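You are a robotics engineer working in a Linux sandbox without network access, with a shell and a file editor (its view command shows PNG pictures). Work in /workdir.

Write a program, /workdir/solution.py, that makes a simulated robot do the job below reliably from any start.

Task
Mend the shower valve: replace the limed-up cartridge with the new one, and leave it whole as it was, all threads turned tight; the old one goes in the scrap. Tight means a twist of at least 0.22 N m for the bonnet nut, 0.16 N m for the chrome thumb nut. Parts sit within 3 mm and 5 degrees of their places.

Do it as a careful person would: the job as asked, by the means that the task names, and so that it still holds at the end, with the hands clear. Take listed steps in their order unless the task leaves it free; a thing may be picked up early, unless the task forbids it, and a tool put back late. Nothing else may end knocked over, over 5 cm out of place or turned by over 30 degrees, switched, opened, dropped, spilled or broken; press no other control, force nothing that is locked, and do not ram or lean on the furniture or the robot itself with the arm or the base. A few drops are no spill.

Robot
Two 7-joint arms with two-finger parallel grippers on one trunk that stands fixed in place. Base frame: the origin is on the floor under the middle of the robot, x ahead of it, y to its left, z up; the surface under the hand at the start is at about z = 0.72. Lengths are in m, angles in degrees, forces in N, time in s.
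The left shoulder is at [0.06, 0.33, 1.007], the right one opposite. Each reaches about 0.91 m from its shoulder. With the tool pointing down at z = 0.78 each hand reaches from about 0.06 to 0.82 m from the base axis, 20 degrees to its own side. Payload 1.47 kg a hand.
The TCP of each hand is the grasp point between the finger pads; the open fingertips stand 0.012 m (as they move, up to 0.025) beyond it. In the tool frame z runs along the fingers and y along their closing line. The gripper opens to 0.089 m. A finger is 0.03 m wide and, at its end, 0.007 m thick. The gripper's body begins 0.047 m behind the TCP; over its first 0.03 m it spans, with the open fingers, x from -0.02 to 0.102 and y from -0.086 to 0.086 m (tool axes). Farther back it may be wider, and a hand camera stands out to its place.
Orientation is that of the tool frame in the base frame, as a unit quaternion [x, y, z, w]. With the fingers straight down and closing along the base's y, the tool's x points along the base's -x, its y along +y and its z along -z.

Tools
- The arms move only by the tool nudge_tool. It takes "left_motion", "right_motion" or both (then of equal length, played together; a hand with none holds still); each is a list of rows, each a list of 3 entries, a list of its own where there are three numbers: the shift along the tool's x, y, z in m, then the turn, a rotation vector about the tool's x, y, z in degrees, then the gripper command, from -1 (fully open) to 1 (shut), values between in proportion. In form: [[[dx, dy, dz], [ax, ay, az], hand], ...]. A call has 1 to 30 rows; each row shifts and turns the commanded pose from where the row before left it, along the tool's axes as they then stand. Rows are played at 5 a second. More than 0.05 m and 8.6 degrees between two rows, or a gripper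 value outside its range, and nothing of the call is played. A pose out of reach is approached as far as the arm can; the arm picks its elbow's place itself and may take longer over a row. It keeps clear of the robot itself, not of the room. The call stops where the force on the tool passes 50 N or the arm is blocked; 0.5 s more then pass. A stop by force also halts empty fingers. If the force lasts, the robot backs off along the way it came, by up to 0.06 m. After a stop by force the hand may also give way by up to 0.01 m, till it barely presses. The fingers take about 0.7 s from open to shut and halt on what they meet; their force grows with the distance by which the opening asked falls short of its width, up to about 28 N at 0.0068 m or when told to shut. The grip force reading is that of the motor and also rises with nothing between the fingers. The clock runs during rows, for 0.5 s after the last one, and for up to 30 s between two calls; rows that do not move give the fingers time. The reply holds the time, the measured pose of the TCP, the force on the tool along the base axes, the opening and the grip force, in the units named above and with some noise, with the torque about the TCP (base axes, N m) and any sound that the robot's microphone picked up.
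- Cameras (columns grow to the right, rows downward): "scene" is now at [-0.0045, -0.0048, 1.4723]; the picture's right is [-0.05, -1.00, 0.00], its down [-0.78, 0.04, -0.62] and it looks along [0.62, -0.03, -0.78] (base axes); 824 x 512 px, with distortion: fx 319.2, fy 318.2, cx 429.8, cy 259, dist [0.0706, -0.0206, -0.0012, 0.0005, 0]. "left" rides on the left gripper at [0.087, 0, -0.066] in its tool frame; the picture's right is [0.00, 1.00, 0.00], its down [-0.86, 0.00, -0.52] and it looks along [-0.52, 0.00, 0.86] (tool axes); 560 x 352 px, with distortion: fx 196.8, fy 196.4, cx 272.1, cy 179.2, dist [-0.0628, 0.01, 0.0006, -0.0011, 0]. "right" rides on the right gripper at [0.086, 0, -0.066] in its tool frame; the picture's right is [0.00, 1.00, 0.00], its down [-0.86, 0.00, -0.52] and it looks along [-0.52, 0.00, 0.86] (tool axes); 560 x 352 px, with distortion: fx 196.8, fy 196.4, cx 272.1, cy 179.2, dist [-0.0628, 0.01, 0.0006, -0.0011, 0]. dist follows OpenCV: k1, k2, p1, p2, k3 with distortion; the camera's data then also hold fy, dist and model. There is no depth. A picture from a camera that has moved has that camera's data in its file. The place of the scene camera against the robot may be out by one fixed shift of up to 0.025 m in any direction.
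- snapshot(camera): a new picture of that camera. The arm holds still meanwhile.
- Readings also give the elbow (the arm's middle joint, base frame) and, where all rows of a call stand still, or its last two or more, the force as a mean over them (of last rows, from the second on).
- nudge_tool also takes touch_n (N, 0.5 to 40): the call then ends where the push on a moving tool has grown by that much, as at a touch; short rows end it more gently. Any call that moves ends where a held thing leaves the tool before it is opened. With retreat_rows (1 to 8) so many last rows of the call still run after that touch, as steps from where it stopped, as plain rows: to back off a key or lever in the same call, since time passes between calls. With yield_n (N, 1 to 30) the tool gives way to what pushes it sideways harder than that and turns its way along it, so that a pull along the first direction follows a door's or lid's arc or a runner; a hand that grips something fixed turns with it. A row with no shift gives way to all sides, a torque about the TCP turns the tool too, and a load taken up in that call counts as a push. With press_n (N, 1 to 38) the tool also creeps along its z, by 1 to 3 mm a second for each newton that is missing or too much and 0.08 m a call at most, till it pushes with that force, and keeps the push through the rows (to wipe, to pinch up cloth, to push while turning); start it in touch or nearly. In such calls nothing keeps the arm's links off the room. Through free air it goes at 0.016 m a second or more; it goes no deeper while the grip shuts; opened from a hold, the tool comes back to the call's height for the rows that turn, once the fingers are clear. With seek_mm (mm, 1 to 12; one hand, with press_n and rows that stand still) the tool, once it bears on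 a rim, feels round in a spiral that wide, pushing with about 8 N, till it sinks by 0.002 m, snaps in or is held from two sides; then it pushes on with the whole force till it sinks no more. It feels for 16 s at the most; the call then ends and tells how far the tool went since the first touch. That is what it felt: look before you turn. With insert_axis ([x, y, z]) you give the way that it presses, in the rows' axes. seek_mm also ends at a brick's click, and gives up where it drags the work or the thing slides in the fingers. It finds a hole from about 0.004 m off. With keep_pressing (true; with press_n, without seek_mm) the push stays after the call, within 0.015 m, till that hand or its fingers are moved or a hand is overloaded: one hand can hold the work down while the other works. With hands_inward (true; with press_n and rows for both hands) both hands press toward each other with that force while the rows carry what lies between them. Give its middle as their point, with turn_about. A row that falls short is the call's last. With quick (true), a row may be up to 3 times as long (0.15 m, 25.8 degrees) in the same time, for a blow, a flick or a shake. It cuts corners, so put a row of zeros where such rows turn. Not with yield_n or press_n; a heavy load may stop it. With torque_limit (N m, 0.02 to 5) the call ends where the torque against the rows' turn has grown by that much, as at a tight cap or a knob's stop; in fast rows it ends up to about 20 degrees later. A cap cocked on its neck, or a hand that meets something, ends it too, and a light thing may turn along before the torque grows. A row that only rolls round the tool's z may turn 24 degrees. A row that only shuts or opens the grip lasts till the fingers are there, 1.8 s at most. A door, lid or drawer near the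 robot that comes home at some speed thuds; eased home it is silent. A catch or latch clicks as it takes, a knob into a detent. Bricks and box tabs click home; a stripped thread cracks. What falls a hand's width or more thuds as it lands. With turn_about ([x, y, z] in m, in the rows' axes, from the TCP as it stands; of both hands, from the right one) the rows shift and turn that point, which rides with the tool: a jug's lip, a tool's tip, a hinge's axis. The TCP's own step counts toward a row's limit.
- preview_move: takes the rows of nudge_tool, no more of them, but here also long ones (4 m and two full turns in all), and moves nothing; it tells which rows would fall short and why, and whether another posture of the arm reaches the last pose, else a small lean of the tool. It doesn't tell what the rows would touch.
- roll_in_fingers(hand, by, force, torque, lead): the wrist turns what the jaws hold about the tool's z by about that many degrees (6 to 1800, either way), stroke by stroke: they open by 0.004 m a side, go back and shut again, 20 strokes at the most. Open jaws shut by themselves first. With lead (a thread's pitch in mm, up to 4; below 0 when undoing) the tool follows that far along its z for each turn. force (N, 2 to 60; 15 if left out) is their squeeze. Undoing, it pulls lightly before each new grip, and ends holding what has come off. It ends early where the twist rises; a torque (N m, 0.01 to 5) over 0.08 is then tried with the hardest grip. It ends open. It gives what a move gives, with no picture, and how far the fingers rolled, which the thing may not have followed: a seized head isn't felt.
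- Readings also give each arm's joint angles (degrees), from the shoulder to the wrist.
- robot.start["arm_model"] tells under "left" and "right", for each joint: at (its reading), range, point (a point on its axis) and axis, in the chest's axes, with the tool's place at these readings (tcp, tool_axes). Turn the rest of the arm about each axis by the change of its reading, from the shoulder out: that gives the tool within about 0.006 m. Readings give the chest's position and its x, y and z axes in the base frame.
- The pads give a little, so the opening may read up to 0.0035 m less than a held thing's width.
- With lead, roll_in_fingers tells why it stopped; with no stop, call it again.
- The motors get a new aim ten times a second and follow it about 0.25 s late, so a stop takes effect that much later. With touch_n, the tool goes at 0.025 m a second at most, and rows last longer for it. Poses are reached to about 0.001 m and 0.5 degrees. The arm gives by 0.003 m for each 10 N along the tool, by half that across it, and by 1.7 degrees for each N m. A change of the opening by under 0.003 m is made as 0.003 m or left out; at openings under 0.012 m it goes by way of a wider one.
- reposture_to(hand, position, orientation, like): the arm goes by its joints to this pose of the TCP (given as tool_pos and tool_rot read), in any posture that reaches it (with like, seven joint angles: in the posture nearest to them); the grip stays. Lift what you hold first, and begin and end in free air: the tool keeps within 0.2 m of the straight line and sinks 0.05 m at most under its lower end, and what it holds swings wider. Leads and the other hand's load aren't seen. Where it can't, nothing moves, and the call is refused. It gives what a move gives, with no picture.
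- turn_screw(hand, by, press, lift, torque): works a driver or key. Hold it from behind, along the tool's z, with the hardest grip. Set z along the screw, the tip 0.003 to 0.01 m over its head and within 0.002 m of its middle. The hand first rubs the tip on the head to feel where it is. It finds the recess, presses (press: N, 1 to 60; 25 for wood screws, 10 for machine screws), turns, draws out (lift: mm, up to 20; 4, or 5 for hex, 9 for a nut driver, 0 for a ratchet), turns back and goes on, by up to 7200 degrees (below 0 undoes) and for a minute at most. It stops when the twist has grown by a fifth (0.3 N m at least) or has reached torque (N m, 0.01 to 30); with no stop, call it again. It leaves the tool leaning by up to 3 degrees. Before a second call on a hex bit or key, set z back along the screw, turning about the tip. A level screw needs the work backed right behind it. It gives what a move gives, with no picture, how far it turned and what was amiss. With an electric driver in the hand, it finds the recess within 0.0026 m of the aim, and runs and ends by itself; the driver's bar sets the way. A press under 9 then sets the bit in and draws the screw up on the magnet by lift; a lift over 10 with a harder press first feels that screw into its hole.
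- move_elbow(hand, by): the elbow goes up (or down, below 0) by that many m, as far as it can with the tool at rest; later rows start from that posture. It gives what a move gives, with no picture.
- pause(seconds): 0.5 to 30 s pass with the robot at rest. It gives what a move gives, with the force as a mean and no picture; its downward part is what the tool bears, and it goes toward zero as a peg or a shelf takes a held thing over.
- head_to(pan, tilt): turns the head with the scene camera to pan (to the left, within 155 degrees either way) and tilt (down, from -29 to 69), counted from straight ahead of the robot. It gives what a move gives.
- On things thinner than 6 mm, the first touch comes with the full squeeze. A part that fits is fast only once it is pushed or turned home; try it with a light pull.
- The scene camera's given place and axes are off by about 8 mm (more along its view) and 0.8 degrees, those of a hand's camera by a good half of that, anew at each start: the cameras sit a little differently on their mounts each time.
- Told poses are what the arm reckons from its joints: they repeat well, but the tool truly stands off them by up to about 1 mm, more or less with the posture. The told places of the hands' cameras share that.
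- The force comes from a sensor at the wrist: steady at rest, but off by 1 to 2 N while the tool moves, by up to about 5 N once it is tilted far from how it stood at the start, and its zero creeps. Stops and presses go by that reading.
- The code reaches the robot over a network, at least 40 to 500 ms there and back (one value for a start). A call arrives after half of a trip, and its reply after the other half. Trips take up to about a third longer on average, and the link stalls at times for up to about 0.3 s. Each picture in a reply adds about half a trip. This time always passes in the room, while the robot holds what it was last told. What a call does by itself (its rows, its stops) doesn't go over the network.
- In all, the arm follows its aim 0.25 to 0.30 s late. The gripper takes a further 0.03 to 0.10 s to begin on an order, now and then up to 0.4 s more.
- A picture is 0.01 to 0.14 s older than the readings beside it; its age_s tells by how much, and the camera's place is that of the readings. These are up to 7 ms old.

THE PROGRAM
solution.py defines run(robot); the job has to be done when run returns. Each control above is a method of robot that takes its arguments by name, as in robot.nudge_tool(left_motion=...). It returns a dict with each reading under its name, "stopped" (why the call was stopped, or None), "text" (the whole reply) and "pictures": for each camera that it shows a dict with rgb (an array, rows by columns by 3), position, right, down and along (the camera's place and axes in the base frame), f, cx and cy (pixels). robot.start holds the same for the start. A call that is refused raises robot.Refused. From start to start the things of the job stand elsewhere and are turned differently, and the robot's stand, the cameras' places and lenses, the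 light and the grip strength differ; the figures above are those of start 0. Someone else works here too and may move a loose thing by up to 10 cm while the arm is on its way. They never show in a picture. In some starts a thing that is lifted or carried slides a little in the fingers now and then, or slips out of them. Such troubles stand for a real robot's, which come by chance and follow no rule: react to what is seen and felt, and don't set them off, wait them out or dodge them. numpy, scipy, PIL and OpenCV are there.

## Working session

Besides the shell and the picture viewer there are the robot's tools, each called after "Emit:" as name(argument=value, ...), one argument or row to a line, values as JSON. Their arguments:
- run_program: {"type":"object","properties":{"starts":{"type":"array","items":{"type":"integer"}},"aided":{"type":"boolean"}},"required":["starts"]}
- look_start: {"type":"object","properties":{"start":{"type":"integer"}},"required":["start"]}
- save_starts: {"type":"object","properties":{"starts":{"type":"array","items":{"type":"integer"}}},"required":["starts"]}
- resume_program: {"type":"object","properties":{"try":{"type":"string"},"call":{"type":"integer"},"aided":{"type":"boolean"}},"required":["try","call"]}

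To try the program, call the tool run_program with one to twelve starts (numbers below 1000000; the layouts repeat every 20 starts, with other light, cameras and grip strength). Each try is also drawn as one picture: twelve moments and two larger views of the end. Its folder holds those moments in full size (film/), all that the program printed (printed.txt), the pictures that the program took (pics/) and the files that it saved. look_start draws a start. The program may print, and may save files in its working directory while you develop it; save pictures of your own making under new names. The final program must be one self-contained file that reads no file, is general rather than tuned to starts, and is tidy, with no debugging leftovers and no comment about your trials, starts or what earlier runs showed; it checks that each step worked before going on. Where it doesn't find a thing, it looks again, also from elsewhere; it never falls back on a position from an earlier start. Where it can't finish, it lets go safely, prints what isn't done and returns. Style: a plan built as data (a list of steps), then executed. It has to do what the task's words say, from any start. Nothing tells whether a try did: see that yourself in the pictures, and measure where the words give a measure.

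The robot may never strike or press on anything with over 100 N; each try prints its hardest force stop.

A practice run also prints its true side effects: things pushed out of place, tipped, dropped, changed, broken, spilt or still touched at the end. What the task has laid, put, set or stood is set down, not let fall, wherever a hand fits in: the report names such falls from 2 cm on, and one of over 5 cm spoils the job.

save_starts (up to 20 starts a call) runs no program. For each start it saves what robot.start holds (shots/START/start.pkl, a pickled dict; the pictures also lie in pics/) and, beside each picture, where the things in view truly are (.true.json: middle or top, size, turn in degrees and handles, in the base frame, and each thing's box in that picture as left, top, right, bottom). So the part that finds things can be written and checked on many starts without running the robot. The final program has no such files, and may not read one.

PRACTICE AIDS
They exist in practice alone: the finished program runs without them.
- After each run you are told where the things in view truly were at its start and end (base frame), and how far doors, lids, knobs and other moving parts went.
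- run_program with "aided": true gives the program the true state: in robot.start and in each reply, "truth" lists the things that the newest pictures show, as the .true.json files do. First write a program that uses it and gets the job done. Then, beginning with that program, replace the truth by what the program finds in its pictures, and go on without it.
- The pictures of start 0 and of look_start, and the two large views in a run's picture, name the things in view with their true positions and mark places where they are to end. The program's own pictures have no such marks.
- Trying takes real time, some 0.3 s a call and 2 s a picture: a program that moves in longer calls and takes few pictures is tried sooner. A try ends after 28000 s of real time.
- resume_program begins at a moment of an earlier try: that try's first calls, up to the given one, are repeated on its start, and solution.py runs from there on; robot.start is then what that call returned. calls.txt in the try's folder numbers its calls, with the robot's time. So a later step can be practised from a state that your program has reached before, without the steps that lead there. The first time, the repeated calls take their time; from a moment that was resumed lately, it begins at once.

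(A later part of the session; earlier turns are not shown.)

```bash
cd /workdir/dev; cat src/4_arm.py src/6_plan.py
```

```text
# ---------------------------------------------------------------- an arm

TOOL_AXES = np.diag([-1.0, 1.0, -1.0])      # of the tool's frame in the hand's, and the other way round
CAMERA_OFFSET = 0.087                       # of the camera from the TCP, seen from above
FULL_OPENING = 0.089
PITCHES = (-28.0, 68.0)                     # between which the hand clears the table, its camera rising
WRIST_SWING = 130.0                         # how far the hand may turn either way from its middle yaw


def fingertips(gap):
    """How far the fingertips stand beyond the TCP."""
    return float(np.interp(gap, [0, 0.012, 0.024, 0.035, 0.055, 0.07, 0.089],
                           [0.024, 0.0248, 0.0249, 0.0243, 0.0218, 0.0183, 0.012]))


def hand_body(gap):
    rods = [rod(0.04, 0.045, 0.06), rod(0.04, 0.045, 0.06, x=-0.075), rod(0.05, 0.1, 0.2), rod(0.09, 0.24, 0.3)]
    for side in (1, -1):
        rods += [rod(0.008, -fingertips(gap), -0.005, x, side * (gap / 2 + 0.004)) for x in (-0.008, 0.008)]
        rods += [rod(0.022, 0.01, 0.02, y=side * (gap / 2 + 0.02)),
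                 rod(0.03, 0.045, 0.06, y=side * 0.06), rod(0.048, 0.045, 0.06, -0.055, side * 0.04)]
    return rods


def regrips(part, pose):
    """Ways to take a fallen part and, by pitching the hand, set it down more nearly upright.

    Gives (cost, the hand's pose, the width to grip, the hand's pitch when setting down)."""
    ahead, deep = (a.ravel() for a in np.meshgrid(np.arange(-0.01, 0.011, 0.002), np.arange(-0.003, 0.016, 0.001)))

    def corner_below(rotation, width):
        """How far the lowest corner of a finger lies under the clasp's centre."""
        up = rotation[2]
        return deep * up[2] + 0.015 * abs(up[0]) + ahead * up[0] + (width / 2 + 0.008) * abs(up[1])

    for clasp in part.clasps:
        along = np.linspace(-0.5, 0.5, 25)[:, None] * clasp.length
        for yaw, angle in product(clasp.yaws, range(-180, 180, 4)):
            jaws = turn_x(90 * clasp.by_faces) @ turn_z(yaw) @ turn_y(angle)
            rotation = pose.rotation @ jaws
            pitch = bearing([rotation[2, 2], -rotation[2, 0]])
            roll = abs(bearing([np.hypot(rotation[2, 0], rotation[2, 2]), rotation[2, 1]]))
            if not PITCHES[0] <= pitch < 50 or roll > 25:
                continue
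            on_pad = np.mean((np.abs(ahead - along * np.sin(np.radians(angle))) < 0.0135)
                             & (deep + along * np.cos(np.radians(angle)) > 0.0005), axis=0) * clasp.length
            room = pose.point(clasp.centre)[2] - corner_below(rotation, clasp.width) - part.bottom(pose)
            for square_on in wrap(angle + np.arange(0, 360, 90)):
                end = float(np.clip(square_on, *PITCHES))
                short, laid = abs(square_on - end), Pose(rotation=turn_y(end) @ jaws.T)
                if short > 20:
                    continue
                drop = corner_below(turn_y(end), clasp.width) - (laid.point(clasp.centre)[2] - part.bottom(laid))
                costs = (0.004 / (on_pad + 1e-6) + 1000 * np.maximum(0.0005 - room, 0)
                         + 30 * np.maximum(0.004 - room, 0) + 100 * np.maximum(drop + 0.002, 0)
                         + 10 * np.abs(ahead) + 10 * np.abs(deep - 0.01))
                best = np.argmin(costs)
                cost = (costs[best] + laid.tilt / 60 + short / 25 + roll / 30 + (abs(pitch) + abs(end)) / 300
                        + 30 * (laid.point(part.middle)[2] - part.bottom(laid)))
                tcp = Pose([-ahead[best], 0, fingertips(clasp.width) - deep[best]])
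                yield cost, Pose(pose.point(clasp.centre), rotation=rotation) @ tcp, clasp.width, end


def path(start, end, step):
    """The poses after start on the short way to end, close enough together to be rows."""
    turn, shift = wrap(end.yaw - start.yaw), end.position - start.position
    tip = Rot.from_matrix(start.turned(turn).rotation.T @ end.rotation).as_rotvec()
    count = int(max(np.linalg.norm(shift) / step, (abs(turn) + np.degrees(np.linalg.norm(tip))) / 8.0) + 0.999) or 1
    return [Pose(start.position + share * shift,
                 rotation=start.turned(share * turn).rotation @ Rot.from_rotvec(share * tip).as_matrix())
            for share in np.linspace(0, 1, count + 1)[1:]]


class Arm:
    def __init__(self, robot, name):
        self.robot, self.name = robot, name
        self.side = 1 if name == "left" else -1
        self.shoulder = np.array([0.06, 0.33 * self.side, 1.007])
        self.mount = np.zeros(6)        # of its camera, see View
        self.valve = None               # as this arm reckons it
        self.load = None                # the part it holds
        self.held = None                # that part's pose in the hand's frame
        self.width = 0.0                # and its width between the jaws
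        self.opening = FULL_OPENING
        self.posture = None             # its joint angles when first withdrawn
        self.reply = robot.start
        self.aim = self.pose

    def reading(self, what):
        return self.reply[f"{self.name}_{what}"]

    @property
    def pose(self):
        return Pose(self.reading("tool_pos"), rotation=Rot.from_quat(self.reading("tool_rot")).as_matrix() @ TOOL_AXES)

    @property
    def gap(self):
        return self.reading("finger_gap")

    @property
    def twist(self):
        """The torque against a clockwise turn, as seen from above."""
        return self.reading("wrist_torque")[2]

    @property
    def underside(self):
        """The height of the held part's underside."""
        return (self.pose @ self.held).z

    def look(self):
        return View(self.robot.snapshot(camera=self.name)["pictures"][self.name], self.mount)

    def off_middle(self, pose):
        """How far a pose's yaw lies from the one at which the wrist's last joint is about centred."""
        return wrap(pose.yaw - 180 * self.side - 0.8 * bearing(pose.position - self.shoulder))

    def wound(self):
        """The same for the present pose, counting past half a turn."""
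        joint = self.side * self.reading("joint angles")[6]
        return joint + wrap(self.off_middle(self.aim) - joint)

    def turn_to(self, start, wound, end):
        """The turn from one yaw to another that keeps the wrist within its range."""
        rough = self.off_middle(end) - wound
        return rough + wrap(end.yaw - start.yaw - rough)

    def overreach(self, pose):
        """How far a pose lies beyond the arm's reach, seen from above."""
        wrist = pose.point([0, 0, 0.247])
        span = np.sqrt(max(0.64 ** 2 - (wrist[2] - self.shoulder[2]) ** 2, 0.0)) + 0.076
        return apart(wrist, self.shoulder) - span

    def drawn_in(self, pose):
        inward = -heading(bearing(pose.position - self.shoulder))
        return pose.moved_to(pose.position + inward * max(self.overreach(pose) + 0.01, 0.0))

    def body(self, pose, gap=None):
        """The hand at a pose and what it holds, as hanging posts, with room for a slide in the fingers."""
        rows = posts(hand_body(self.gap if gap is None else gap), pose, -1)
        if self.load:
            rows = np.vstack([rows, posts(self.load.body, (pose @ self.held).raised(-0.01), -1)])
        return rows

    def play(self, steps, **options):
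        """Plays (shift, turn) steps, given in the hand's frame; tells whether all were played."""
        command = 1 - 2 * self.opening / FULL_OPENING
        rows = [[(TOOL_AXES @ shift).tolist(), (TOOL_AXES @ turn).tolist(), command] for shift, turn in steps]
        for first in range(0, len(rows), 30):
            self.reply = self.robot.nudge_tool(**{f"{self.name}_motion": rows[first:first + 30]}, **options)
            if self.reply["stopped"] or "out of reach" in self.reply["text"] or "press_n" in options:
                self.aim = self.pose
                return False
        return True

    def follow(self, poses, **options):
        steps = [a.inverse() @ b for a, b in zip([self.aim] + poses, poses)]
        self.aim = poses[-1]
        return self.play([(s.position, Rot.from_matrix(s.rotation).as_rotvec(degrees=True)) for s in steps], **options)

    def move(self, pose, step=0.02, **options):
        """Goes straight to a pose, turning the short way; tells whether it got there."""
        return self.follow(path(self.aim, pose, step), **options)

    def reposture(self, pose):
        """Goes by the joints to a pose, in the arm's first posture."""
        self.reply = self.robot.reposture_to(
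            hand=self.name, position=pose.position.tolist(), like=self.posture,
            orientation=Rot.from_matrix(pose.rotation @ TOOL_AXES).as_quat().tolist())
        self.aim = self.pose

    def rest(self, rows=1, **options):
        self.play([(np.zeros(3), np.zeros(3))] * rows, **options)

    def settle(self, pose, within=0.0008):
        """Goes to a nearby pose and corrects what the readings say is left."""
        self.move(pose)
        for allowed in (within, within, within + 0.0002):
            shift = self.pose.position - pose.position
            turn = Rot.from_matrix(self.pose.rotation @ pose.rotation.T).as_rotvec()
            crooked = np.degrees(np.linalg.norm(turn)) > 0.45
            if np.linalg.norm(shift) < allowed and not crooked:
                break
            self.aim = Pose(pose.position + 0.7 * shift,
                            rotation=Rot.from_rotvec(0.7 * crooked * turn).as_matrix() @ pose.rotation)
            self.move(pose)

    def feel(self, z, force=3.0, step=0.0015):
        """Goes straight up or down to a height; tells whether it met something on the way."""
        return not self.move(self.aim.at_height(z), step, touch_n=force)

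    def jaws(self, opening):
        self.opening = min(opening, FULL_OPENING)
        self.rest()

    def roll(self, **options):
        """Rolls what lies between the jaws; gives how far, and why it stopped."""
        self.reply = self.robot.roll_in_fingers(hand=self.name, **options)
        self.aim = self.pose
        self.opening = 0.0 if self.reading("gripper_force") > 5 else self.gap
        rolled = re.search(r"fingers rolled: (-?[\d.]+)", self.reply["text"])
        why = re.search(r"stopped: (.*)", self.reply["text"])
        return abs(float(rolled.group(1))) if rolled else 0.0, why.group(1) if why else ""


# ---------------------------------------------------------------- the plan

PLAN = [
    ("find the valve", Bench.survey),
    ("measure it with the right hand", Bench.gauge, "right"),
    ("measure it with the left hand", Bench.gauge, "left"),
    ("take off the handle", Bench.take_off, HANDLE),
    ("take off the stop ring", Bench.take_off, RING),
    ("undo the left thumb nut", Bench.take_off, LEFT_NUT),
    ("undo the right thumb nut", Bench.take_off, RIGHT_NUT),
    ("take off the face plate", Bench.take_off, PLATE),
    ("undo the bonnet nut", Bench.take_off, BONNET),
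    ("put the old cartridge in the scrap", Bench.scrap, OLD_CARTRIDGE),
    ("fit the new cartridge", Bench.fit, NEW_CARTRIDGE),
    ("screw on the bonnet nut", Bench.fit, BONNET),
    ("fit the face plate", Bench.fit, PLATE),
    ("screw on the right thumb nut", Bench.fit, RIGHT_NUT),
    ("screw on the left thumb nut", Bench.fit, LEFT_NUT),
    ("fit the stop ring", Bench.fit, RING),
    ("fit the handle", Bench.fit, HANDLE),
    ("take the hands clear", Bench.clear_hands),
]


def carry_out(bench, words, action, *arguments):
    for _ in range(ATTEMPTS):
        try:
            if bench.lost:
                bench.recover()
            return action(bench, *arguments)
        except (Setback, bench.robot.Refused) as setback:
            print(f"{words}: {setback}")
            bench.back_off()
    raise Trouble(f"{ATTEMPTS} attempts failed")


def run(robot):
    bench = Bench(robot)
    for number, step in enumerate(PLAN):
        try:
            carry_out(bench, *step)
        except Trouble as trouble:
            bench.give_up()
            print(f"Stopped: {trouble}. Not done: {'; '.join(words for words, *_ in PLAN[number:])}.")
            return
    print("The valve is mended.")
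```

```bash
cd /workdir/dev; sed -n 1,330p src/5_job.py
```

```text
# ---------------------------------------------------------------- the work

class Bench:
    """The two arms, and what is known of where things are."""

    def __init__(self, robot):
        self.robot = robot
        self.arms = {name: Arm(robot, name) for name in ("left", "right")}
        self.working = None             # the arm that is over the table
        self.overview = None            # the head camera's picture of how it all began
        self.valve = None
        self.tray = None
        self.clutter = np.zeros((0, 4))     # the leaflet, and spots that turned out not to be free
        self.fitted = set(AS_FOUND)     # the parts on the valve
        self.loose = {}                 # the poses of the parts that stand about
        self.lost = None                # a part that has slipped from the fingers, and where
        self.blocked = []               # hand poses in which gripping it has failed

    # ------------------------------------------------------------ getting about

    def seat(self, part):
        return (self.arms[part.hand].valve or self.valve) @ Pose(part.seat)

    def obstacles(self, but=None):
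        rows = [self.clutter, posts(VALVE_BODY, self.valve)]
        rows += [posts(TRAY_BODY, self.tray)] if self.tray else []
        rows += [posts(part.body, self.seat(part)) for part in self.fitted if part is not but]
        rows += [posts(part.body, pose) for part, pose in self.loose.items() if part is not but]
        return np.vstack(rows)

    def awkwardness(self, arm, pose, gap=None, but=None):
        """Zero for a hand pose that is well within reach and clear of things, else more."""
        body = arm.body(pose, gap)
        room = room_between(body, self.obstacles(but))
        beyond = np.max(np.abs(body[:, 1] - self.valve.position[1]) + body[:, 3]) - TABLE_REACH[2] - 0.06
        return (max(0.02 - room, 0) * 100 + (max(arm.overreach(pose), 0) + max(beyond, 0)) * 200
                + max(abs(arm.off_middle(pose)) - WRIST_SWING, 0) / 10)

    def travel(self, arm, goal):
        """Goes to a pose over whatever stands in between; a load is kept as low as that allows."""
        def levelled(pose):
            return [Pose(pose.position, pose.yaw)] if pose.tilt > 10 else []

        start, step = arm.aim, 0.025 if arm.load else 0.035
        turn = arm.turn_to(start, arm.wound(), goal)
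        standing = np.vstack([self.obstacles(), [*self.valve.raised(0.015).position, np.inf]])
        lowest = -np.inf if arm.load else max(start.z, goal.z)
        routes = []
        for corner in (start.position / 2 + goal.position / 2, (start.position[0], goal.position[1], goal.z),
                       (goal.position[0], start.position[1], goal.z)):
            stops = [start, *levelled(start), Pose(corner, start.yaw + turn / 2), *levelled(goal), goal]
            across = [start] + [pose for a, b in zip(stops, stops[1:]) for pose in path(a, b, step)]
            for _ in range(2):
                needed = np.array([max(pose.z + rise_to_clear(arm.body(pose), standing, 0.02), lowest) for pose in across])
                heights = np.minimum(np.maximum.accumulate(needed), np.maximum.accumulate(needed[::-1])[::-1])
                heights = maximum_filter1d(np.maximum(heights, np.minimum(start.z, goal.z)), 3)
                across = [arm.drawn_in(pose.at_height(z)) for pose, z in zip(across, heights)]
            length = sum(apart(a.position, b.position) for a, b in zip(across, across[1:]))
            routes.append((length + heights.max() + heights.mean(), across))
        stops = [start] + min(routes, key=lambda route: route[0])[1] + [goal]
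        arrived = arm.follow([pose for a, b in zip(stops, stops[1:])
                              for pose in path(a, b, 0.02 if apart(a.position, b.position) < 0.01 else 0.036)])
        self.check_hold(arm)
        if not arrived and np.linalg.norm(arm.pose.position - goal.position) > 0.02:
            raise Setback(f"the {arm.name} arm was stopped on its way")

    def withdraw(self, arm):
        """Takes a hand up and to its own side, out of the other's way and the head camera's."""
        pose = Pose([0.33, 0.42 * arm.side, 1.05], 120 * arm.side)
        if arm.posture is None:
            middle = arm.aim.turned(arm.turn_to(arm.aim, arm.wound(), pose) / 2)
            middle = middle.moved_to(middle.position / 2 + pose.position / 2)
            arm.follow(path(arm.aim, middle, 0.035) + path(middle, pose, 0.035))
            arm.posture = list(arm.reading("joint angles"))
        elif arm.reading("joint angles")[5] * arm.posture[5] < 0:      # the wrist has flipped over
            arm.move(arm.drawn_in(arm.aim.at_height(pose.z + 0.05)))
            arm.move(arm.aim.moved_to(pose.position).raised(0.05))
        else:
            self.travel(arm, pose)
        note(f"posture off {np.round(np.subtract(arm.reading('joint angles'), arm.posture))}")
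        if np.abs(np.subtract(arm.reading("joint angles"), arm.posture)).max() > 50:
            arm.reposture(pose)

    def use(self, hand):
        arm = self.arms[hand]
        if self.working not in (None, arm):
            self.withdraw(self.working)
        self.working = arm
        return arm

    # ------------------------------------------------------------ looking

    def survey(self):
        """Finds the valve, the tray, the leaflet and the new cartridge with the head camera."""
        for arm in self.arms.values():
            self.withdraw(arm)
        for pan, tilt in ((0, 52), (0, 40), (0, 64), (25, 52), (-25, 52)):
            self.robot.head_to(pan=pan, tilt=tilt)
            view = View(self.robot.snapshot(camera="scene")["pictures"]["scene"])
            face = find_arcs(view, (0.5, 0.0), TABLE_HEIGHT + FACE_HEIGHT, 0.4, 0.003)
            if face:
                break
        else:
            raise Trouble("the valve was not found")
        self.overview, self.valve = view, face.at_height(TABLE_HEIGHT)
        self.clutter = find_leaflet(view, self.valve)
        tray = find_tray(view, self.valve.position, self.valve.z, 0.7)
        self.tray = tray and tray[0]
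        cartridge = find_blue(view, self.valve, 0.7)
        if cartridge:
            self.loose[NEW_CARTRIDGE] = cartridge

    def correct_survey(self, valve):
        """Moves all that the head camera saw by as much as it had the valve wrong."""
        shift = valve.position - self.valve.position
        self.valve = valve
        self.overview.position += shift
        self.clutter = self.clutter + [*shift, 0]
        self.tray = self.tray and self.tray.moved_to(self.tray.position + shift)
        self.loose = {part: pose.moved_to(pose.position + shift) for part, pose in self.loose.items()}

    def gauge(self, hand):
        """Measures the valve's pose, and the camera's mounting, as one arm reckons them."""
        arm = self.use(hand)
        views = []
        for yaw, offset, height in ((90, 0.04, 0.30), (60, 0.087, 0.23), (90, 0, 0.19), (180, 0.07, 0.19),
                                    (270, 0, 0.19)):
            yaw *= arm.side
            self.travel(arm, Pose(self.valve.position + offset * heading(yaw) + (0, 0, height), yaw))
            view = arm.look()
            face = find_arcs(view, self.valve.position, self.valve.z + FACE_HEIGHT, 0.03 if views else 0.1)
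            if face and not views and not any(other.valve for other in self.arms.values()):
                self.correct_survey(face.at_height(self.valve.z))
            views.append((view, face))
        valve, _ = fit_valve(views, self.valve)

        arm.jaws(0.0)
        above = HANDLE.seat[2] + HANDLE.height + fingertips(0.0)
        self.travel(arm, Pose(valve.point([0, 0, above + 0.02]), 180 * arm.side))
        if not arm.feel(valve.z + above - 0.02, force=2.5, step=0.001):
            raise Setback("the handle was not felt where the pictures show it")
        table = arm.pose.z - above
        arm.move(arm.aim.raised(0.02))
        arm.valve, arm.mount = fit_valve(views, self.valve, table)
        self.correct_survey(arm.valve)

    def viewpoint(self, arm, spot, radius, height, yaw):
        """A hand pose, with about that yaw, from which the camera looks down on a spot."""
        options = []
        for turn in (0, 30, -30, 60, -60, 90, -90, 135, -135, 180):
            for extra in (0.0, 0.03, 0.06, 0.1):
                offset = (CAMERA_OFFSET - 0.5 * radius) * heading(yaw + turn)
                pose = arm.drawn_in(Pose(spot + offset + (0, 0, height + extra), yaw + turn))
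                missed = apart(pose.position, spot + offset)
                options.append((self.awkwardness(arm, pose) + abs(turn) / 300 + 5 * extra + 30 * missed, pose))
        return min(options, key=lambda option: option[0])[1]

    def look_for(self, arm, part, guess, reach, extra=0.0, turn=0.0):
        height = max(0.09, part.height + 0.04, 2.2 * part.radius) + extra
        guess = guess.at_height(arm.valve.z)
        yaw = self.best_grip(arm, part, guess).yaw + turn
        self.travel(arm, self.viewpoint(arm, guess.position, part.radius, height, yaw))
        return recognise(arm.look(), part, guess, reach, self.taken(part) + [(self.valve.position, 0.08)])[0]

    def taken(self, but):
        """The places and radii of the other loose parts."""
        return [(pose.position, 0.8 * part.body[0][2]) for part, pose in self.loose.items() if part is not but]

    def locate(self, arm, part):
        """Finds a part that stands on the table, at or near the place where it was last seen."""
        last = self.loose.get(part) or self.valve @ Pose([*part.aside, 0])
        for reach, extra, turn in ((0.14, 0.0, 0), (0.18, 0.05, 100), (0.18, 0.05, -100)):
            guess, pose = last, self.look_for(arm, part, last, reach, extra, turn)
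            for _ in range(3):
                if pose is None:
                    break
                askew = abs(wrap(pose.yaw - guess.yaw)) if part is HANDLE else 0
                self.loose[part] = pose
                if apart(pose.position, guess.position) < 0.012 and askew < 10 and not extra:
                    return pose
                guess, extra = pose, 0.0
                pose = self.look_for(arm, part, guess, 0.14)
        self.loose.pop(part, None)
        self.lost = part, last
        raise Setback(f"the {part.name} no longer stands where it stood")

    # ------------------------------------------------------------ holding

    def best_grip(self, arm, part, pose):
        """The hand pose for gripping a part that suits both its place and its seat."""
        def cost(grip):
            places = [pose] if part.thread else [pose, self.seat(part)]
            return sum(self.awkwardness(arm, place @ grip, part.width + 0.016, part) * weight
                       + abs(arm.off_middle(place @ grip) + 60 * arm.side) / 1000
                       for place, weight in zip(places, (1.0, 0.3)))

        return pose @ min((Pose([0, 0, part.hold], yaw) for yaw in part.grips), key=cost)

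    def grip(self, arm, part, pose):
        hand = self.best_grip(arm, part, pose)
        arm.jaws(part.width + 0.016)
        above = part.height - part.hold + fingertips(arm.gap)
        self.travel(arm, hand.raised(above + 0.025))
        if arm.feel(hand.z + 0.001, force=4.0, step=0.004):
            raise Setback(f"the fingers met something on their way down to the {part.name}")
        arm.settle(hand)
        arm.jaws(0.0)
        if abs(arm.gap - part.width) > 0.003:
            raise Setback(f"the fingers did not close on the {part.name}")
        self.note_hold(arm, part, pose)

    def note_hold(self, arm, part, pose):
        """Notes a part's pose in the jaws, which have centred it between them."""
        held = arm.pose.inverse() @ pose
        yaw = 90 * round(held.yaw / 90) if part.width < 0.02 else held.yaw
        arm.load, arm.held, arm.width = part, Pose([held.position[0], 0, held.position[2]], yaw), part.width
        self.loose.pop(part, None)

    def check_hold(self, arm):
        part = arm.load
        if part and arm.gap < arm.width - 0.004:
            self.lost, arm.load = (part, arm.pose @ arm.held), None
            self.fitted.discard(part)
            raise Setback(f"the {part.name} slipped out of the fingers")

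    def check_slide(self, arm):
        """Sees with the hand's camera how far the held part has slid down or tipped in the fingers."""
        self.check_hold(arm)
        part, held = arm.load, find_in_hand(arm.look(), arm.load, arm.pose, arm.held)
        if held is None:
            raise Setback(f"the {part.name} does not sit square in the fingers")
        note(f"held {held.position.round(4)} pitch {np.degrees(held.rotation[0, 2]):.1f}")
        arm.held = held

    def release(self, arm):
        """Opens the jaws and rises till the fingers are clear of the part."""
        part, arm.load = arm.load, None
        arm.jaws(arm.gap + 0.014)
        top = posts(part.body, arm.pose @ arm.held)[:, 2].max()
        arm.move(arm.aim.raised(top + 0.01 - arm.body(arm.pose)[:, 2].min()), 0.01)

    def lift_clear(self, arm, force):
        """Lifts the held part straight up, off the valve if it is on it; lets go if it is caught."""
        part, rise = arm.load, 0.015
        if apart((arm.pose @ arm.held).position, self.seat(part).position) < 0.02:
            rise = max(rise, self.valve.z + part.entry + 0.01 - arm.underside)
        caught = arm.feel(arm.aim.z + rise, force, step=0.005)
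        self.check_hold(arm)
        if caught:
            self.release(arm)
            raise Setback(f"the {part.name} did not come free")
        self.fitted.discard(part)

    def set_down(self, arm, pose):
        """Stands the held part on a level surface."""
        part, hand = arm.load, pose @ arm.held.inverse()
        self.travel(arm, hand.raised(0.045))
        lowest = pose.z + part.hold - 0.012
        touched = arm.feel(hand.z + 0.012, force=3.0, step=0.004) or arm.feel(lowest, force=2.0, step=0.001)
        self.check_hold(arm)
        if arm.underside > pose.z + 0.004:
            self.check_slide(arm)
        if arm.underside > pose.z + 0.004 or not touched:
            self.clutter = np.vstack([self.clutter, posts(part.body, pose)])
            raise Setback(f"the {part.name} did not come to stand where it should")
        self.loose[part] = Pose([*(arm.pose @ arm.held).position[:2], pose.z], (arm.pose @ arm.held).yaw)
        self.release(arm)

    def free_spot(self, arm, rotation):
        """A pose, clear of all else, in which the held part rests on the table with that rotation but for its yaw."""
        part, standing, options = arm.load, self.obstacles(), []
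        laid = Pose(rotation=rotation)
        laid = laid.raised(-part.bottom(laid))
        hand = laid @ arm.held.inverse()
        lean, nearest = np.sin(np.radians(hand.tilt)), -0.11 if laid.tilt < 10 else -0.05
        for x, y in product(np.arange(-0.1, 0.13, 0.02), np.arange(0.18, 0.56, 0.02) * arm.side):
            spot = arm.valve @ Pose([x, y, 0])
            room = room_between(posts(part.body, spot @ laid, -1), standing)
            cost = 100 * (max(0.035 - room, 0) + max(nearest - x + part.radius, 0)) + 3 * apart((x, y), part.aside)
            options.append((cost, spot))
        spots = sorted(options, key=lambda option: option[0])[:20 + int(40 * lean)]
        options = []
        for (cost, spot), turn in product(spots, range(-180, 180, 30)):
            there = spot.turned(turn) @ hand
            sideways = abs(abs(arm.off_middle(there)) - 70) / 60
            options.append((cost + self.awkwardness(arm, there) + abs(turn) / 1000 + lean * sideways, spot.turned(turn)))
        return min(options, key=lambda option: option[0])[1] @ laid

    def put_aside(self, arm):
        """Stands the held part on a free spot of the table."""
        self.set_down(arm, self.free_spot(arm, np.eye(3)))

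    # ------------------------------------------------------------ threads and seats

    def unscrew(self, arm, part):
        thread, turned = part.thread, 0.0
        hand = self.seat(part).raised(part.hold)
        while turned < 3 * 360 * thread.length / (thread.pitch / 1000):
            rolled, why = arm.roll(by=-1800, force=30, lead=-thread.pitch)
            turned += max(rolled, 90)
            if "come off" in why and abs(arm.gap - part.width) < 0.003:
                arm.jaws(0.0)
                self.note_hold(arm, part, Pose(self.seat(part).raised(thread.length).position, arm.pose.yaw))
                return
            arm.jaws(part.width + 0.012)
            risen = min(turned / 360 * thread.pitch / 1000, thread.length)
            arm.settle(Pose(hand.raised(risen).position, arm.aim.yaw))
        raise Setback(f"the {part.name} did not come off its thread")

    def screw_down(self, arm, part):
        thread, turned = part.thread, 0.0
        hand = self.seat(part).raised(part.hold)
        arm.load = None
        self.fitted.add(part)
        if arm.held.z < -part.hold - 0.002:
            arm.jaws(part.width + 0.012)
            arm.settle(Pose(hand.raised(thread.length).position, arm.aim.yaw))
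        while True:
            rolled, why = arm.roll(by=1800, force=30, lead=thread.pitch, torque=thread.tight + 0.05)
            turned += max(rolled, 90)
            arm.jaws(part.width + 0.012)
            left = 0.0 if "twist" in why else max(thread.length - turned / 360 * thread.pitch / 1000, 0)
            arm.settle(Pose(hand.raised(left).position, arm.aim.yaw))
            if "twist" in why:
                return
            if turned > 2 * 360 * thread.length / (thread.pitch / 1000):
                raise Setback(f"the {part.name} did not catch on its thread")

    def tighten(self, arm, part):
```

```bash
cd /workdir/dev; sed -n 331,620p src/5_job.py
```

```text
        """Turns a nut on in small steps, in a full grip, till the wrist at rest bears enough twist."""
        hand, still = self.seat(part).raised(part.hold), (np.zeros(3), np.zeros(3))
        for margin in (0.07, 0.05, 0.03):
            arm.move(Pose(hand.position, arm.aim.yaw - np.clip(arm.wound(), -170, 170) / 2))
            arm.settle(Pose(hand.position, arm.aim.yaw))
            wanted, borne = arm.twist + part.thread.tight + margin, 0
            arm.jaws(0.0)
            for _ in range(25):
                arm.play([(np.zeros(3), np.array([0, 0, -2.0])), still])
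                borne += arm.twist >= wanted
                if borne == 3:
                    break
            arm.aim = arm.pose
            arm.jaws(part.width + 0.012)
            if borne == 3:
                return
        raise Setback(f"the {part.name} did not come tight")

    def insert(self, arm, part):
        """Lowers the held part onto its seat or its thread, feeling for the way if it catches."""
        seat = self.seat(part).raised(part.thread.length if part.thread else 0.0)
        if part.thread:
            seat = seat.turned(arm.aim.yaw - arm.wound() + arm.held.yaw - seat.yaw)
        entry, lowest = seat.at_height(self.valve.z + part.entry + 0.005), seat.z + part.hold - 0.004

        def seated():
            self.check_hold(arm)
            return arm.underside < seat.z + 0.002

        self.travel(arm, entry.raised(0.025) @ arm.held.inverse())
        for turn in (0, 3, -3):
            self.check_slide(arm)
            arm.settle(entry.turned(turn) @ arm.held.inverse(), 0.0005)
            arm.feel(lowest, force=4.0, step=0.0015)
            if not seated():
                self.check_slide(arm)
            if not seated():
                arm.rest(5, press_n=8, seek_mm=3)
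            if not seated():
                arm.feel(lowest, force=6.0, step=0.0015)
            if seated():
                return
            arm.feel(arm.aim.z + entry.z - arm.underside, force=15.0, step=0.003)
        raise Setback(f"the {part.name} would not go onto its seat")

    def standing_proud(self, arm, part):
        """Presses lightly on a fitted part's top; gives how far above its place that is."""
        gap = 0.55 * part.width if part.width > 0.02 else 0.0
        top = Pose(self.seat(part).raised(part.height + fingertips(gap)).position, arm.aim.yaw)
        arm.move(arm.aim.at_height(top.z + 0.018), 0.01)
        arm.jaws(gap)
        arm.move(top.raised(0.018))
        arm.feel(top.z - 0.006, force=4.0, step=0.0015)
        proud = arm.pose.z - top.z
        arm.move(top.raised(0.02), 0.01)
        return proud

    # ------------------------------------------------------------ the steps

    def lift_off(self, arm, part):
        self.grip(arm, part, self.seat(part))
        if part.thread:
            arm.load = None
            self.unscrew(arm, part)
        self.lift_clear(arm, 12.0 if part.thread else 35.0)

    def take_off(self, part):
        """Takes a part off the valve and stands it on the table."""
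        arm = self.use(part.hand)
        if part in self.fitted:
            self.lift_off(arm, part)
        if arm.load:
            self.put_aside(arm)

    def scrap(self, part):
        """Takes a part off the valve and stands it in the tray."""
        arm = self.use(part.hand)
        if part in self.fitted:
            self.lift_off(arm, part)
        if not arm.load:
            self.grip(arm, part, self.locate(arm, part))
        for _ in range(4):
            guess = self.tray or self.valve @ Pose([0.1, 0.35, 0])
            self.travel(arm, self.viewpoint(arm, guess.position, 0.08, 0.24, 240))
            found = find_tray(arm.look(), guess.position, arm.valve.z, 0.3)
            if found:
                self.tray, whole = found
                if whole:
                    break
        else:
            raise Setback("the scrap tray was not found")
        poses = [Pose(self.tray.position + (0, 0, TRAY_FLOOR), yaw) for yaw in range(0, 360, 30)]
        self.set_down(arm, min(poses, key=lambda pose: self.awkwardness(arm, pose.raised(0.06) @ arm.held.inverse())
                               + abs(wrap(pose.yaw - arm.held.yaw - arm.aim.yaw)) / 1000))

    def fit(self, part):
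        """Puts a part from the table onto the valve; a nut is turned tight."""
        arm = self.use(part.hand)
        if arm.load:
            self.put_aside(arm)
        if part in self.fitted:
            self.take_off(part)
        self.grip(arm, part, self.locate(arm, part))
        self.insert(arm, part)
        if part.thread:
            self.screw_down(arm, part)
            self.tighten(arm, part)
        else:
            self.fitted.add(part)
            self.release(arm)
        proud = self.standing_proud(arm, part)
        note(f"proud {proud * 1000:.1f}")
        if abs(proud) > 0.002:
            raise Setback(f"the {part.name} is {proud * 1000:.0f} mm off its height")
        if part is HANDLE:
            seat = self.seat(part)
            self.travel(arm, self.viewpoint(arm, seat.position, part.radius, 0.11, arm.aim.yaw))
            pose = recognise(arm.look(), part, seat, 0.01)[0]
            note(f"handle yaw {pose and pose.yaw - seat.yaw}")
            if pose is None or abs(wrap(pose.yaw - seat.yaw)) > 3.5:
                raise Setback("the handle does not point as it did")

    def clear_hands(self):
        if self.working:
            self.withdraw(self.working)
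            self.working = None

    # ------------------------------------------------------------ when things go wrong

    def floors(self, part):
        """A function that lists the heights on which a fallen part may rest near a place."""
        standing, seat = self.obstacles(), self.seat(part)
        standing = standing[(standing[:, 3] > 0.015) & (standing[:, 2] < self.valve.z + 0.14)]

        def near(place):
            heights = [self.valve.z, *standing[np.hypot(*(standing[:, :2] - place).T) < standing[:, 3] + 0.02, 2]]
            if apart(place, seat.position) < 0.015 + 0.45 * part.span:
                heights += list(np.append(np.arange(seat.z, self.valve.z + part.entry, 0.008), self.valve.z + part.entry))
            heights = np.sort(heights)
            return heights[np.diff(heights, prepend=0) > 0.0035]

        return near

    def vacant(self, lie):
        """Whether no other part is known to be where a fallen one seems to lie."""
        others = [(other, self.seat(other)) for other in self.fitted - {OLD_CARTRIDGE, NEW_CARTRIDGE}]
        return all(np.linalg.norm(lie[:3] - pose.point(other.middle)) > 0.8 * other.body[0][2]
                   for other, pose in others + list(self.loose.items()))

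    def sightings(self, arm, part, spot, reach, height):
        """Looks at a spot from three sides; gives the pictures and the lies in which they may show a part."""
        views, middle = [], -arm.off_middle(Pose(spot))
        for turn in (-105, 0, 105):
            self.travel(arm, self.viewpoint(arm, spot, 0.75 * (height + 0.066), height, middle + turn))
            views.append(arm.look())
        return views, list(filter(self.vacant, scan(views, part, spot, reach, self.floors(part))))

    def examine(self, arm, part, spot):
        """The pose of a fallen part that lies at a spot, as seen from close by, or None."""
        best, clearest = None, 0.4
        for _ in range(2):
            views, lies = self.sightings(arm, part, spot, part.span + 0.012, max(0.09, 1.6 * part.span))
            lie, clear, _ = likeliest_lie(views, part, lies, self.floors(part)) if lies else (None, 0, 0)
            note(f"close {lie is not None and lie.round(4).tolist()} {clear:.2f}")
            if clear < 0.25 or not self.vacant(lie):
                break
            if clear > clearest:
                best, clearest = lying(part, lie), clear - 0.1
            spot, aimed_at = np.array([*lie[:2], max(part.bottom(lying(part, lie)), self.valve.z)]), spot
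            if np.linalg.norm(spot - aimed_at) < 0.02:
                break
        return best

    def leads(self, arm, part, last):
        """Spots where a lost part may lie: what is new to the head camera, then what the hand's camera makes out."""
        self.clear_hands()
        view = View(self.robot.snapshot(camera="scene")["pictures"]["scene"])
        view.position = self.overview.position
        known = [self.clutter + (0.03, 0, 0, 0)] + [posts(other.body, self.seat(other)) for other in AS_FOUND]
        known += [posts(other.body, pose) for other, pose in self.loose.items()]
        places = find_changes(self.overview, view, self.valve, np.vstack(known))
        self.use(arm.name).jaws(FULL_OPENING)
        yield from [place - (0, 0, 0.01) for place in places if arm.overreach(Pose(place)) < 0.06][:4]
        for spot in (self.valve.position, last.at_height(self.valve.z).position):
            views, lies = self.sightings(arm, part, spot, 0.15, 0.23)
            fits = sorted((fit_lie(views, part, lie) for lie in distinct(lies, part, 10)), key=lambda fit: -fit[1])
            note(f"wide {[(f[0].round(3).tolist(), round(float(f[1]), 2)) for f in fits[:4]]}")
            for lie, clear, _ in fits[:3]:
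                if clear > 0.25 and self.vacant(lie):
                    yield np.array([*lie[:2], part.bottom(lying(part, lie))])

    def search(self, arm, part, last):
        """Finds a part however it lies."""
        for spot in self.leads(arm, part, last):
            pose = self.examine(arm, part, spot)
            if pose:
                return pose
        raise Setback(f"the {part.name} was not found")

    def lay_down(self, arm, pitch):
        """Sets the held part on a free spot, with the hand at a pitch; how it comes to rest is yet to be seen."""
        there = self.free_spot(arm, turn_y(pitch) @ arm.held.rotation) @ arm.held.inverse()
        self.travel(arm, there.raised(0.03))
        if not arm.feel(there.z + 0.01, force=3.0, step=0.004):
            arm.feel(there.z - 0.005, force=2.0, step=0.001)
        self.check_hold(arm)
        self.lost = arm.load, arm.pose @ arm.held
        self.release(arm)

    def turn_up(self, arm, part, pose):
        """Takes a fallen part and sets it on a free spot, upright or else on its side."""
        def cost(option):
            merit, hand, width, _ = option
            awkwardness = self.awkwardness(arm, hand, width + 0.012)
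            tried = sum(np.linalg.norm(hand.position - other.position) < 0.015
                        and np.trace(hand.rotation.T @ other.rotation) > 2.8 for other in self.blocked)
            return merit + awkwardness + 3 * max(awkwardness - 1.8, 0) + 2 * tried

        options = list(regrips(part, pose))
        if not options:
            raise Setback(f"the {part.name} lies so that it cannot be gripped")
        _, hand, width, pitch = min(options, key=cost)
        note(f"regrip {_:.2f} awk {self.awkwardness(arm, hand, width + 0.012):.2f} tilt {hand.tilt:.0f} width {width} end {pitch}")
        self.blocked.append(hand)
        arm.jaws(width + 0.012)
        self.travel(arm, hand.raised(0.04))
        arm.settle(hand.raised(0.04))
        if arm.feel(hand.z, force=3.0, step=0.002) and arm.pose.z > hand.z + 0.003:
            raise Setback(f"the fingers met something on their way down to the {part.name}")
        arm.jaws(0.0)
        if abs(arm.gap - width) > 0.005:
            raise Setback(f"the fingers did not close on the {part.name}")
        arm.load, arm.held, arm.width = part, arm.pose.inverse() @ pose, arm.gap
        self.lift_clear(arm, 12.0)
        self.blocked = []
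        self.lay_down(arm, pitch)

    def stands_ready(self, arm, part, pose):
        """Whether a part stands upright on the bare table, where it is easy to grip."""
        in_tray = self.tray and apart(pose.position, self.tray.position) < 0.09
        if pose.tilt > 4 or pose.z > self.valve.z + 0.003 or in_tray:
            return False
        return self.awkwardness(arm, self.best_grip(arm, part, pose), part.width + 0.016) < 1

    def recover(self):
        """Finds the lost part and brings it upright onto the table, unless it has fallen onto its seat."""
        part = self.lost[0]
        arm, seat = self.use(part.hand), self.seat(part)
        if arm.load:
            self.lay_down(arm, 0.0)
        for _ in range(2 * ATTEMPTS):
            pose = self.search(arm, *self.lost)
            if pose.tilt < 4 and apart(pose.position, seat.position) < 0.004 and pose.z < seat.z + 0.008:
                self.fitted.add(part)
            elif self.stands_ready(arm, part, pose):
                self.loose[part] = pose
            else:
                self.lost = part, pose
                self.turn_up(arm, part, pose)
                continue
            self.lost = None
            return
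        raise Trouble(f"the {part.name} could not be stood upright")

    def back_off(self):
        """After a setback: an empty hand opens if it is shut on something, and the hand rises."""
        arm = self.working
        if arm is None:
            return
        if not arm.load and arm.opening == 0:
            arm.jaws(arm.gap + 0.014)
        joint = arm.side * arm.reading("joint angles")[6]
        unwind = -15 * np.sign(joint) if abs(joint) > 170 else 0
        arm.move(arm.aim.raised(0.04).turned(unwind), 0.005, touch_n=20.0)

    def give_up(self):
        """Sets what is held on the table and takes the hands clear."""
        arm = self.working
        for _ in range(2):
            try:
                if arm and arm.load:
                    self.lay_down(arm, 0.0)
                self.clear_hands()
                return
            except (Setback, self.robot.Refused):
                self.back_off()
```

```bash
cd /workdir/runs; ls | tail -8; for d in 025*; do echo "#### $d"; grep -n 'PRINT\|^==\|DROP' $d/trace.txt | cut -c1-140 | awk '{print}' | head -150 | sed -E 's/ +\* //' | uniq -c -f1 | cut -c5- ; done | head -230
```

```text
024_start0
024_start1
024_start5
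024_start6
025_start0
025_start4
025_start5
025_start7
#### 025_start0
  1 1:== find the valve
  1 8:== measure it with the right hand
  1 27:== measure it with the left hand
  1 46:== take off the handle
  1 57:DROP handle at row 10 of 22
  1 60:PRINT take off the handle: the handle slipped out of the fingers
  1 386:PRINT TROUBLE take off the handle the handle could not be stood upright
  1 391:== again 0 handle
  1 392:== take off the stop ring
  1 401:DROP stop ring at row 11 of 23
  1 404:PRINT take off the stop ring: the stop ring slipped out of the fingers
  1 419:== again 0 stop ring
  1 434:DROP stop ring at row 5 of 14
  1 437:PRINT again 0 stop ring: the stop ring slipped out of the fingers
  1 452:== undo the left thumb nut
  1 474:DROP left thumb nut at row 8 of 22
  1 477:PRINT undo the left thumb nut: the left thumb nut slipped out of the fingers
  1 523:== again 0 left thumb nut
  1 539:DROP left thumb nut at row 5 of 16
  1 543:PRINT again 0 left thumb nut: the left thumb nut slipped out of the fingers
  4 642:PRINT again 0 left thumb nut: the left thumb nut was not found
  1 937:PRINT TROUBLE again 0 left thumb nut 5 attempts failed
  1 942:== undo the right thumb nut
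  1 964:DROP right thumb nut at row 19 of 30
  1 967:PRINT undo the right thumb nut: the right thumb nut slipped out of the fingers
  1 1428:PRINT TROUBLE undo the right thumb nut the right thumb nut could not be stood upright
  1 1433:== again 0 right thumb nut
  1 1434:== take off the face plate
  1 1446:DROP face plate at row 9 of 25
  1 1449:PRINT take off the face plate: the face plate slipped out of the fingers
  1 1808:PRINT TROUBLE take off the face plate the face plate could not be stood upright
  1 1813:== again 0 face plate
  1 1814:== undo the bonnet nut
  1 1829:DROP bonnet nut at row 5 of 27
  1 1832:PRINT undo the bonnet nut: the bonnet nut slipped out of the fingers
  1 2127:== again 0 bonnet nut
  1 2142:DROP bonnet nut at row 0 of 20
  1 2145:PRINT again 0 bonnet nut: the bonnet nut slipped out of the fingers
  1 2160:== put the old cartridge in the scrap
  1 2169:DROP old cartridge at row 10 of 16
  1 2172:PRINT put the old cartridge in the scrap: the old cartridge slipped out of the fingers
  1 2233:== again 0 old cartridge
  1 2247:DROP old cartridge at row 4 of 10
  1 2250:PRINT again 0 old cartridge: the old cartridge slipped out of the fingers
  1 2406:== again 0 new cartridge
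  1 2424:DROP new cartridge at row 2 of 9
  1 2427:PRINT again 0 new cartridge: the new cartridge slipped out of the fingers
  1 2443:PRINT The valve is mended.
#### 025_start4
  1 1:== find the valve
  1 8:== measure it with the right hand
  1 25:== measure it with the left hand
  1 44:== take off the handle
  1 53:DROP handle at row 4 of 22
  1 56:PRINT take off the handle: the handle slipped out of the fingers
  4 76:PRINT take off the handle: the left arm was stopped on its way
  1 87:PRINT TROUBLE take off the handle 5 attempts failed
  1 92:== again 0 handle
  1 93:== take off the stop ring
  1 103:DROP stop ring at row 17 of 24
  1 106:PRINT take off the stop ring: the stop ring slipped out of the fingers
  1 122:== again 0 stop ring
  1 136:DROP stop ring at row 2 of 14
  1 139:PRINT again 0 stop ring: the stop ring slipped out of the fingers
  1 186:== undo the left thumb nut
  1 208:DROP left thumb nut at row 18 of 22
  1 211:PRINT undo the left thumb nut: the left thumb nut slipped out of the fingers
  1 551:PRINT TROUBLE undo the left thumb nut the left thumb nut could not be stood upright
  1 555:== again 0 left thumb nut
  1 556:== undo the right thumb nut
  1 579:DROP right thumb nut at row 6 of 17
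  1 582:PRINT undo the right thumb nut: the right thumb nut slipped out of the fingers
  1 600:== again 0 right thumb nut
  1 615:DROP right thumb nut at row 0 of 10
  1 617:PRINT again 0 right thumb nut: the right thumb nut slipped out of the fingers
  3 626:PRINT again 0 right thumb nut: the right arm was stopped on its way
  1 796:PRINT again 0 right thumb nut: the right thumb nut slipped out of the fingers
  1 799:PRINT TROUBLE again 0 right thumb nut 5 attempts failed
  1 802:== take off the face plate
  1 810:PRINT take off the face plate: the face plate slipped out of the fingers
  1 868:DROP face plate at row 14 of 25
  1 870:PRINT take off the face plate: the face plate slipped out of the fingers
  1 1169:PRINT TROUBLE take off the face plate the face plate could not be stood upright
  1 1173:== again 0 face plate
  1 1174:== undo the bonnet nut
  1 1187:DROP bonnet nut at row 19 of 28
  1 1189:PRINT undo the bonnet nut: the bonnet nut slipped out of the fingers
  1 1213:== again 0 bonnet nut
  1 1224:DROP bonnet nut at row 7 of 20
  1 1226:PRINT again 0 bonnet nut: the bonnet nut slipped out of the fingers
  1 1241:== put the old cartridge in the scrap
  1 1249:DROP old cartridge at row 3 of 15
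  1 1251:PRINT put the old cartridge in the scrap: the old cartridge slipped out of the fingers
  1 1339:== again 0 old cartridge
  1 1351:DROP old cartridge at row 0 of 14
  1 1353:PRINT again 0 old cartridge: the old cartridge slipped out of the fingers
  1 1760:PRINT TROUBLE again 0 old cartridge the old cartridge could not be stood upright
  1 1764:== again 0 new cartridge
  1 1776:DROP new cartridge at row 7 of 17
  1 1778:PRINT again 0 new cartridge: the new cartridge slipped out of the fingers
  1 1801:PRINT The valve is mended.
#### 025_start5
  1 1:== find the valve
  1 8:== measure it with the right hand
  1 26:== measure it with the left hand
  1 45:== take off the handle
  1 54:DROP handle at row 10 of 21
  1 57:PRINT take off the handle: the handle slipped out of the fingers
  1 120:PRINT take off the handle: the fingers met something on their way down to the handle
  1 174:== again 0 handle
  1 190:DROP handle at row 2 of 14
  1 195:PRINT again 0 handle: the handle slipped out of the fingers
  4 353:PRINT again 0 handle: the left arm was stopped on its way
  1 364:PRINT TROUBLE again 0 handle 5 attempts failed
  1 369:== take off the stop ring
  1 373:PRINT take off the stop ring: the fingers met something on their way down to the stop ring
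  1 383:DROP stop ring at row 5 of 24
  1 386:PRINT take off the stop ring: the stop ring slipped out of the fingers
  1 488:PRINT take off the stop ring: the fingers met something on their way down to the stop ring
  1 565:PRINT take off the stop ring: the fingers did not close on the stop ring
  1 580:== again 0 stop ring
  1 596:DROP stop ring at row 3 of 14
  1 599:PRINT again 0 stop ring: the stop ring slipped out of the fingers
  1 614:== undo the left thumb nut
  1 636:DROP left thumb nut at row 6 of 22
  1 638:PRINT undo the left thumb nut: the left thumb nut slipped out of the fingers
  1 1659:PRINT TROUBLE undo the left thumb nut the left thumb nut could not be stood upright
  1 1664:== again 0 left thumb nut
  1 1665:== undo the right thumb nut
  1 1688:DROP right thumb nut at row 5 of 30
  1 1691:PRINT undo the right thumb nut: the right thumb nut slipped out of the fingers
  1 2563:PRINT TROUBLE undo the right thumb nut the right thumb nut could not be stood upright
  1 2567:== again 0 right thumb nut
  1 2568:== take off the face plate
  1 2578:DROP face plate at row 4 of 25
  1 2580:PRINT take off the face plate: the face plate slipped out of the fingers
  1 2905:PRINT TROUBLE take off the face plate the face plate could not be stood upright
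  1 2910:== again 0 face plate
  1 2911:== undo the bonnet nut
  1 2926:DROP bonnet nut at row 12 of 27
  1 2928:PRINT undo the bonnet nut: the bonnet nut slipped out of the fingers
  1 2945:== again 0 bonnet nut
  1 2957:DROP bonnet nut at row 1 of 20
  1 2959:PRINT again 0 bonnet nut: the bonnet nut slipped out of the fingers
  1 2983:== put the old cartridge in the scrap
  1 2992:DROP old cartridge at row 3 of 17
  1 2994:PRINT put the old cartridge in the scrap: the old cartridge slipped out of the fingers
  4 3041:PRINT put the old cartridge in the scrap: the left arm was stopped on its way
  1 3052:PRINT TROUBLE put the old cartridge in the scrap 5 attempts failed
  1 3055:== again 0 old cartridge
  1 3056:== again 0 new cartridge
  1 3070:DROP new cartridge at row 1 of 7
  1 3072:PRINT again 0 new cartridge: the new cartridge slipped out of the fingers
  1 3088:PRINT The valve is mended.
#### 025_start7
  1 1:== find the valve
  1 8:== measure it with the right hand
  1 27:== measure it with the left hand
  1 46:== take off the handle
  1 55:DROP handle at row 11 of 23
  1 60:PRINT take off the handle: the handle slipped out of the fingers
  1 405:PRINT TROUBLE take off the handle the handle could not be stood upright
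  1 410:== again 0 handle
  1 411:== take off the stop ring
  1 421:DROP stop ring at row 15 of 23
  1 424:PRINT take off the stop ring: the stop ring slipped out of the fingers
  1 439:== again 0 stop ring
  1 453:DROP stop ring at row 6 of 18
  1 456:PRINT again 0 stop ring: the stop ring slipped out of the fingers
  1 471:== undo the left thumb nut
  1 493:DROP left thumb nut at row 9 of 22
  1 496:PRINT undo the left thumb nut: the left thumb nut slipped out of the fingers
  1 579:== again 0 left thumb nut
  1 592:PRINT again 0 left thumb nut: the fingers did not close on the left thumb nut
  1 611:DROP left thumb nut at row 7 of 16
  1 614:PRINT again 0 left thumb nut: the left thumb nut slipped out of the fingers
  1 755:== undo the right thumb nut
  1 781:DROP right thumb nut at row 10 of 17
  1 784:PRINT undo the right thumb nut: the right thumb nut slipped out of the fingers
  1 1666:PRINT TROUBLE undo the right thumb nut the right thumb nut could not be stood upright
  1 1669:== again 0 right thumb nut
  1 1670:== take off the face plate
  1 1681:DROP face plate at row 8 of 28
  1 1684:PRINT take off the face plate: the face plate slipped out of the fingers
  1 1738:== again 0 face plate
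  1 1753:DROP face plate at row 4 of 22
  1 1757:PRINT again 0 face plate: the face plate slipped out of the fingers
  1 1805:== undo the bonnet nut
  5 1808:PRINT undo the bonnet nut: the left arm was stopped on its way
  1 1826:PRINT TROUBLE undo the bonnet nut 5 attempts failed
  1 1831:== again 0 bonnet nut
  1 1832:== put the old cartridge in the scrap
  5 1835:PRINT put the old cartridge in the scrap: the left arm was stopped on its way
  1 1853:PRINT TROUBLE put the old cartridge in the scrap 5 attempts failed
  1 1858:== again 0 old cartridge
  1 1859:== again 0 new cartridge
  3 1861:PRINT again 0 new cartridge: the left arm was stopped on its way
  1 1886:DROP new cartridge at row 9 of 21
  1 1889:PRINT again 0 new cartridge: the new cartridge slipped out of the fingers
  1 1912:PRINT The valve is mended.
```

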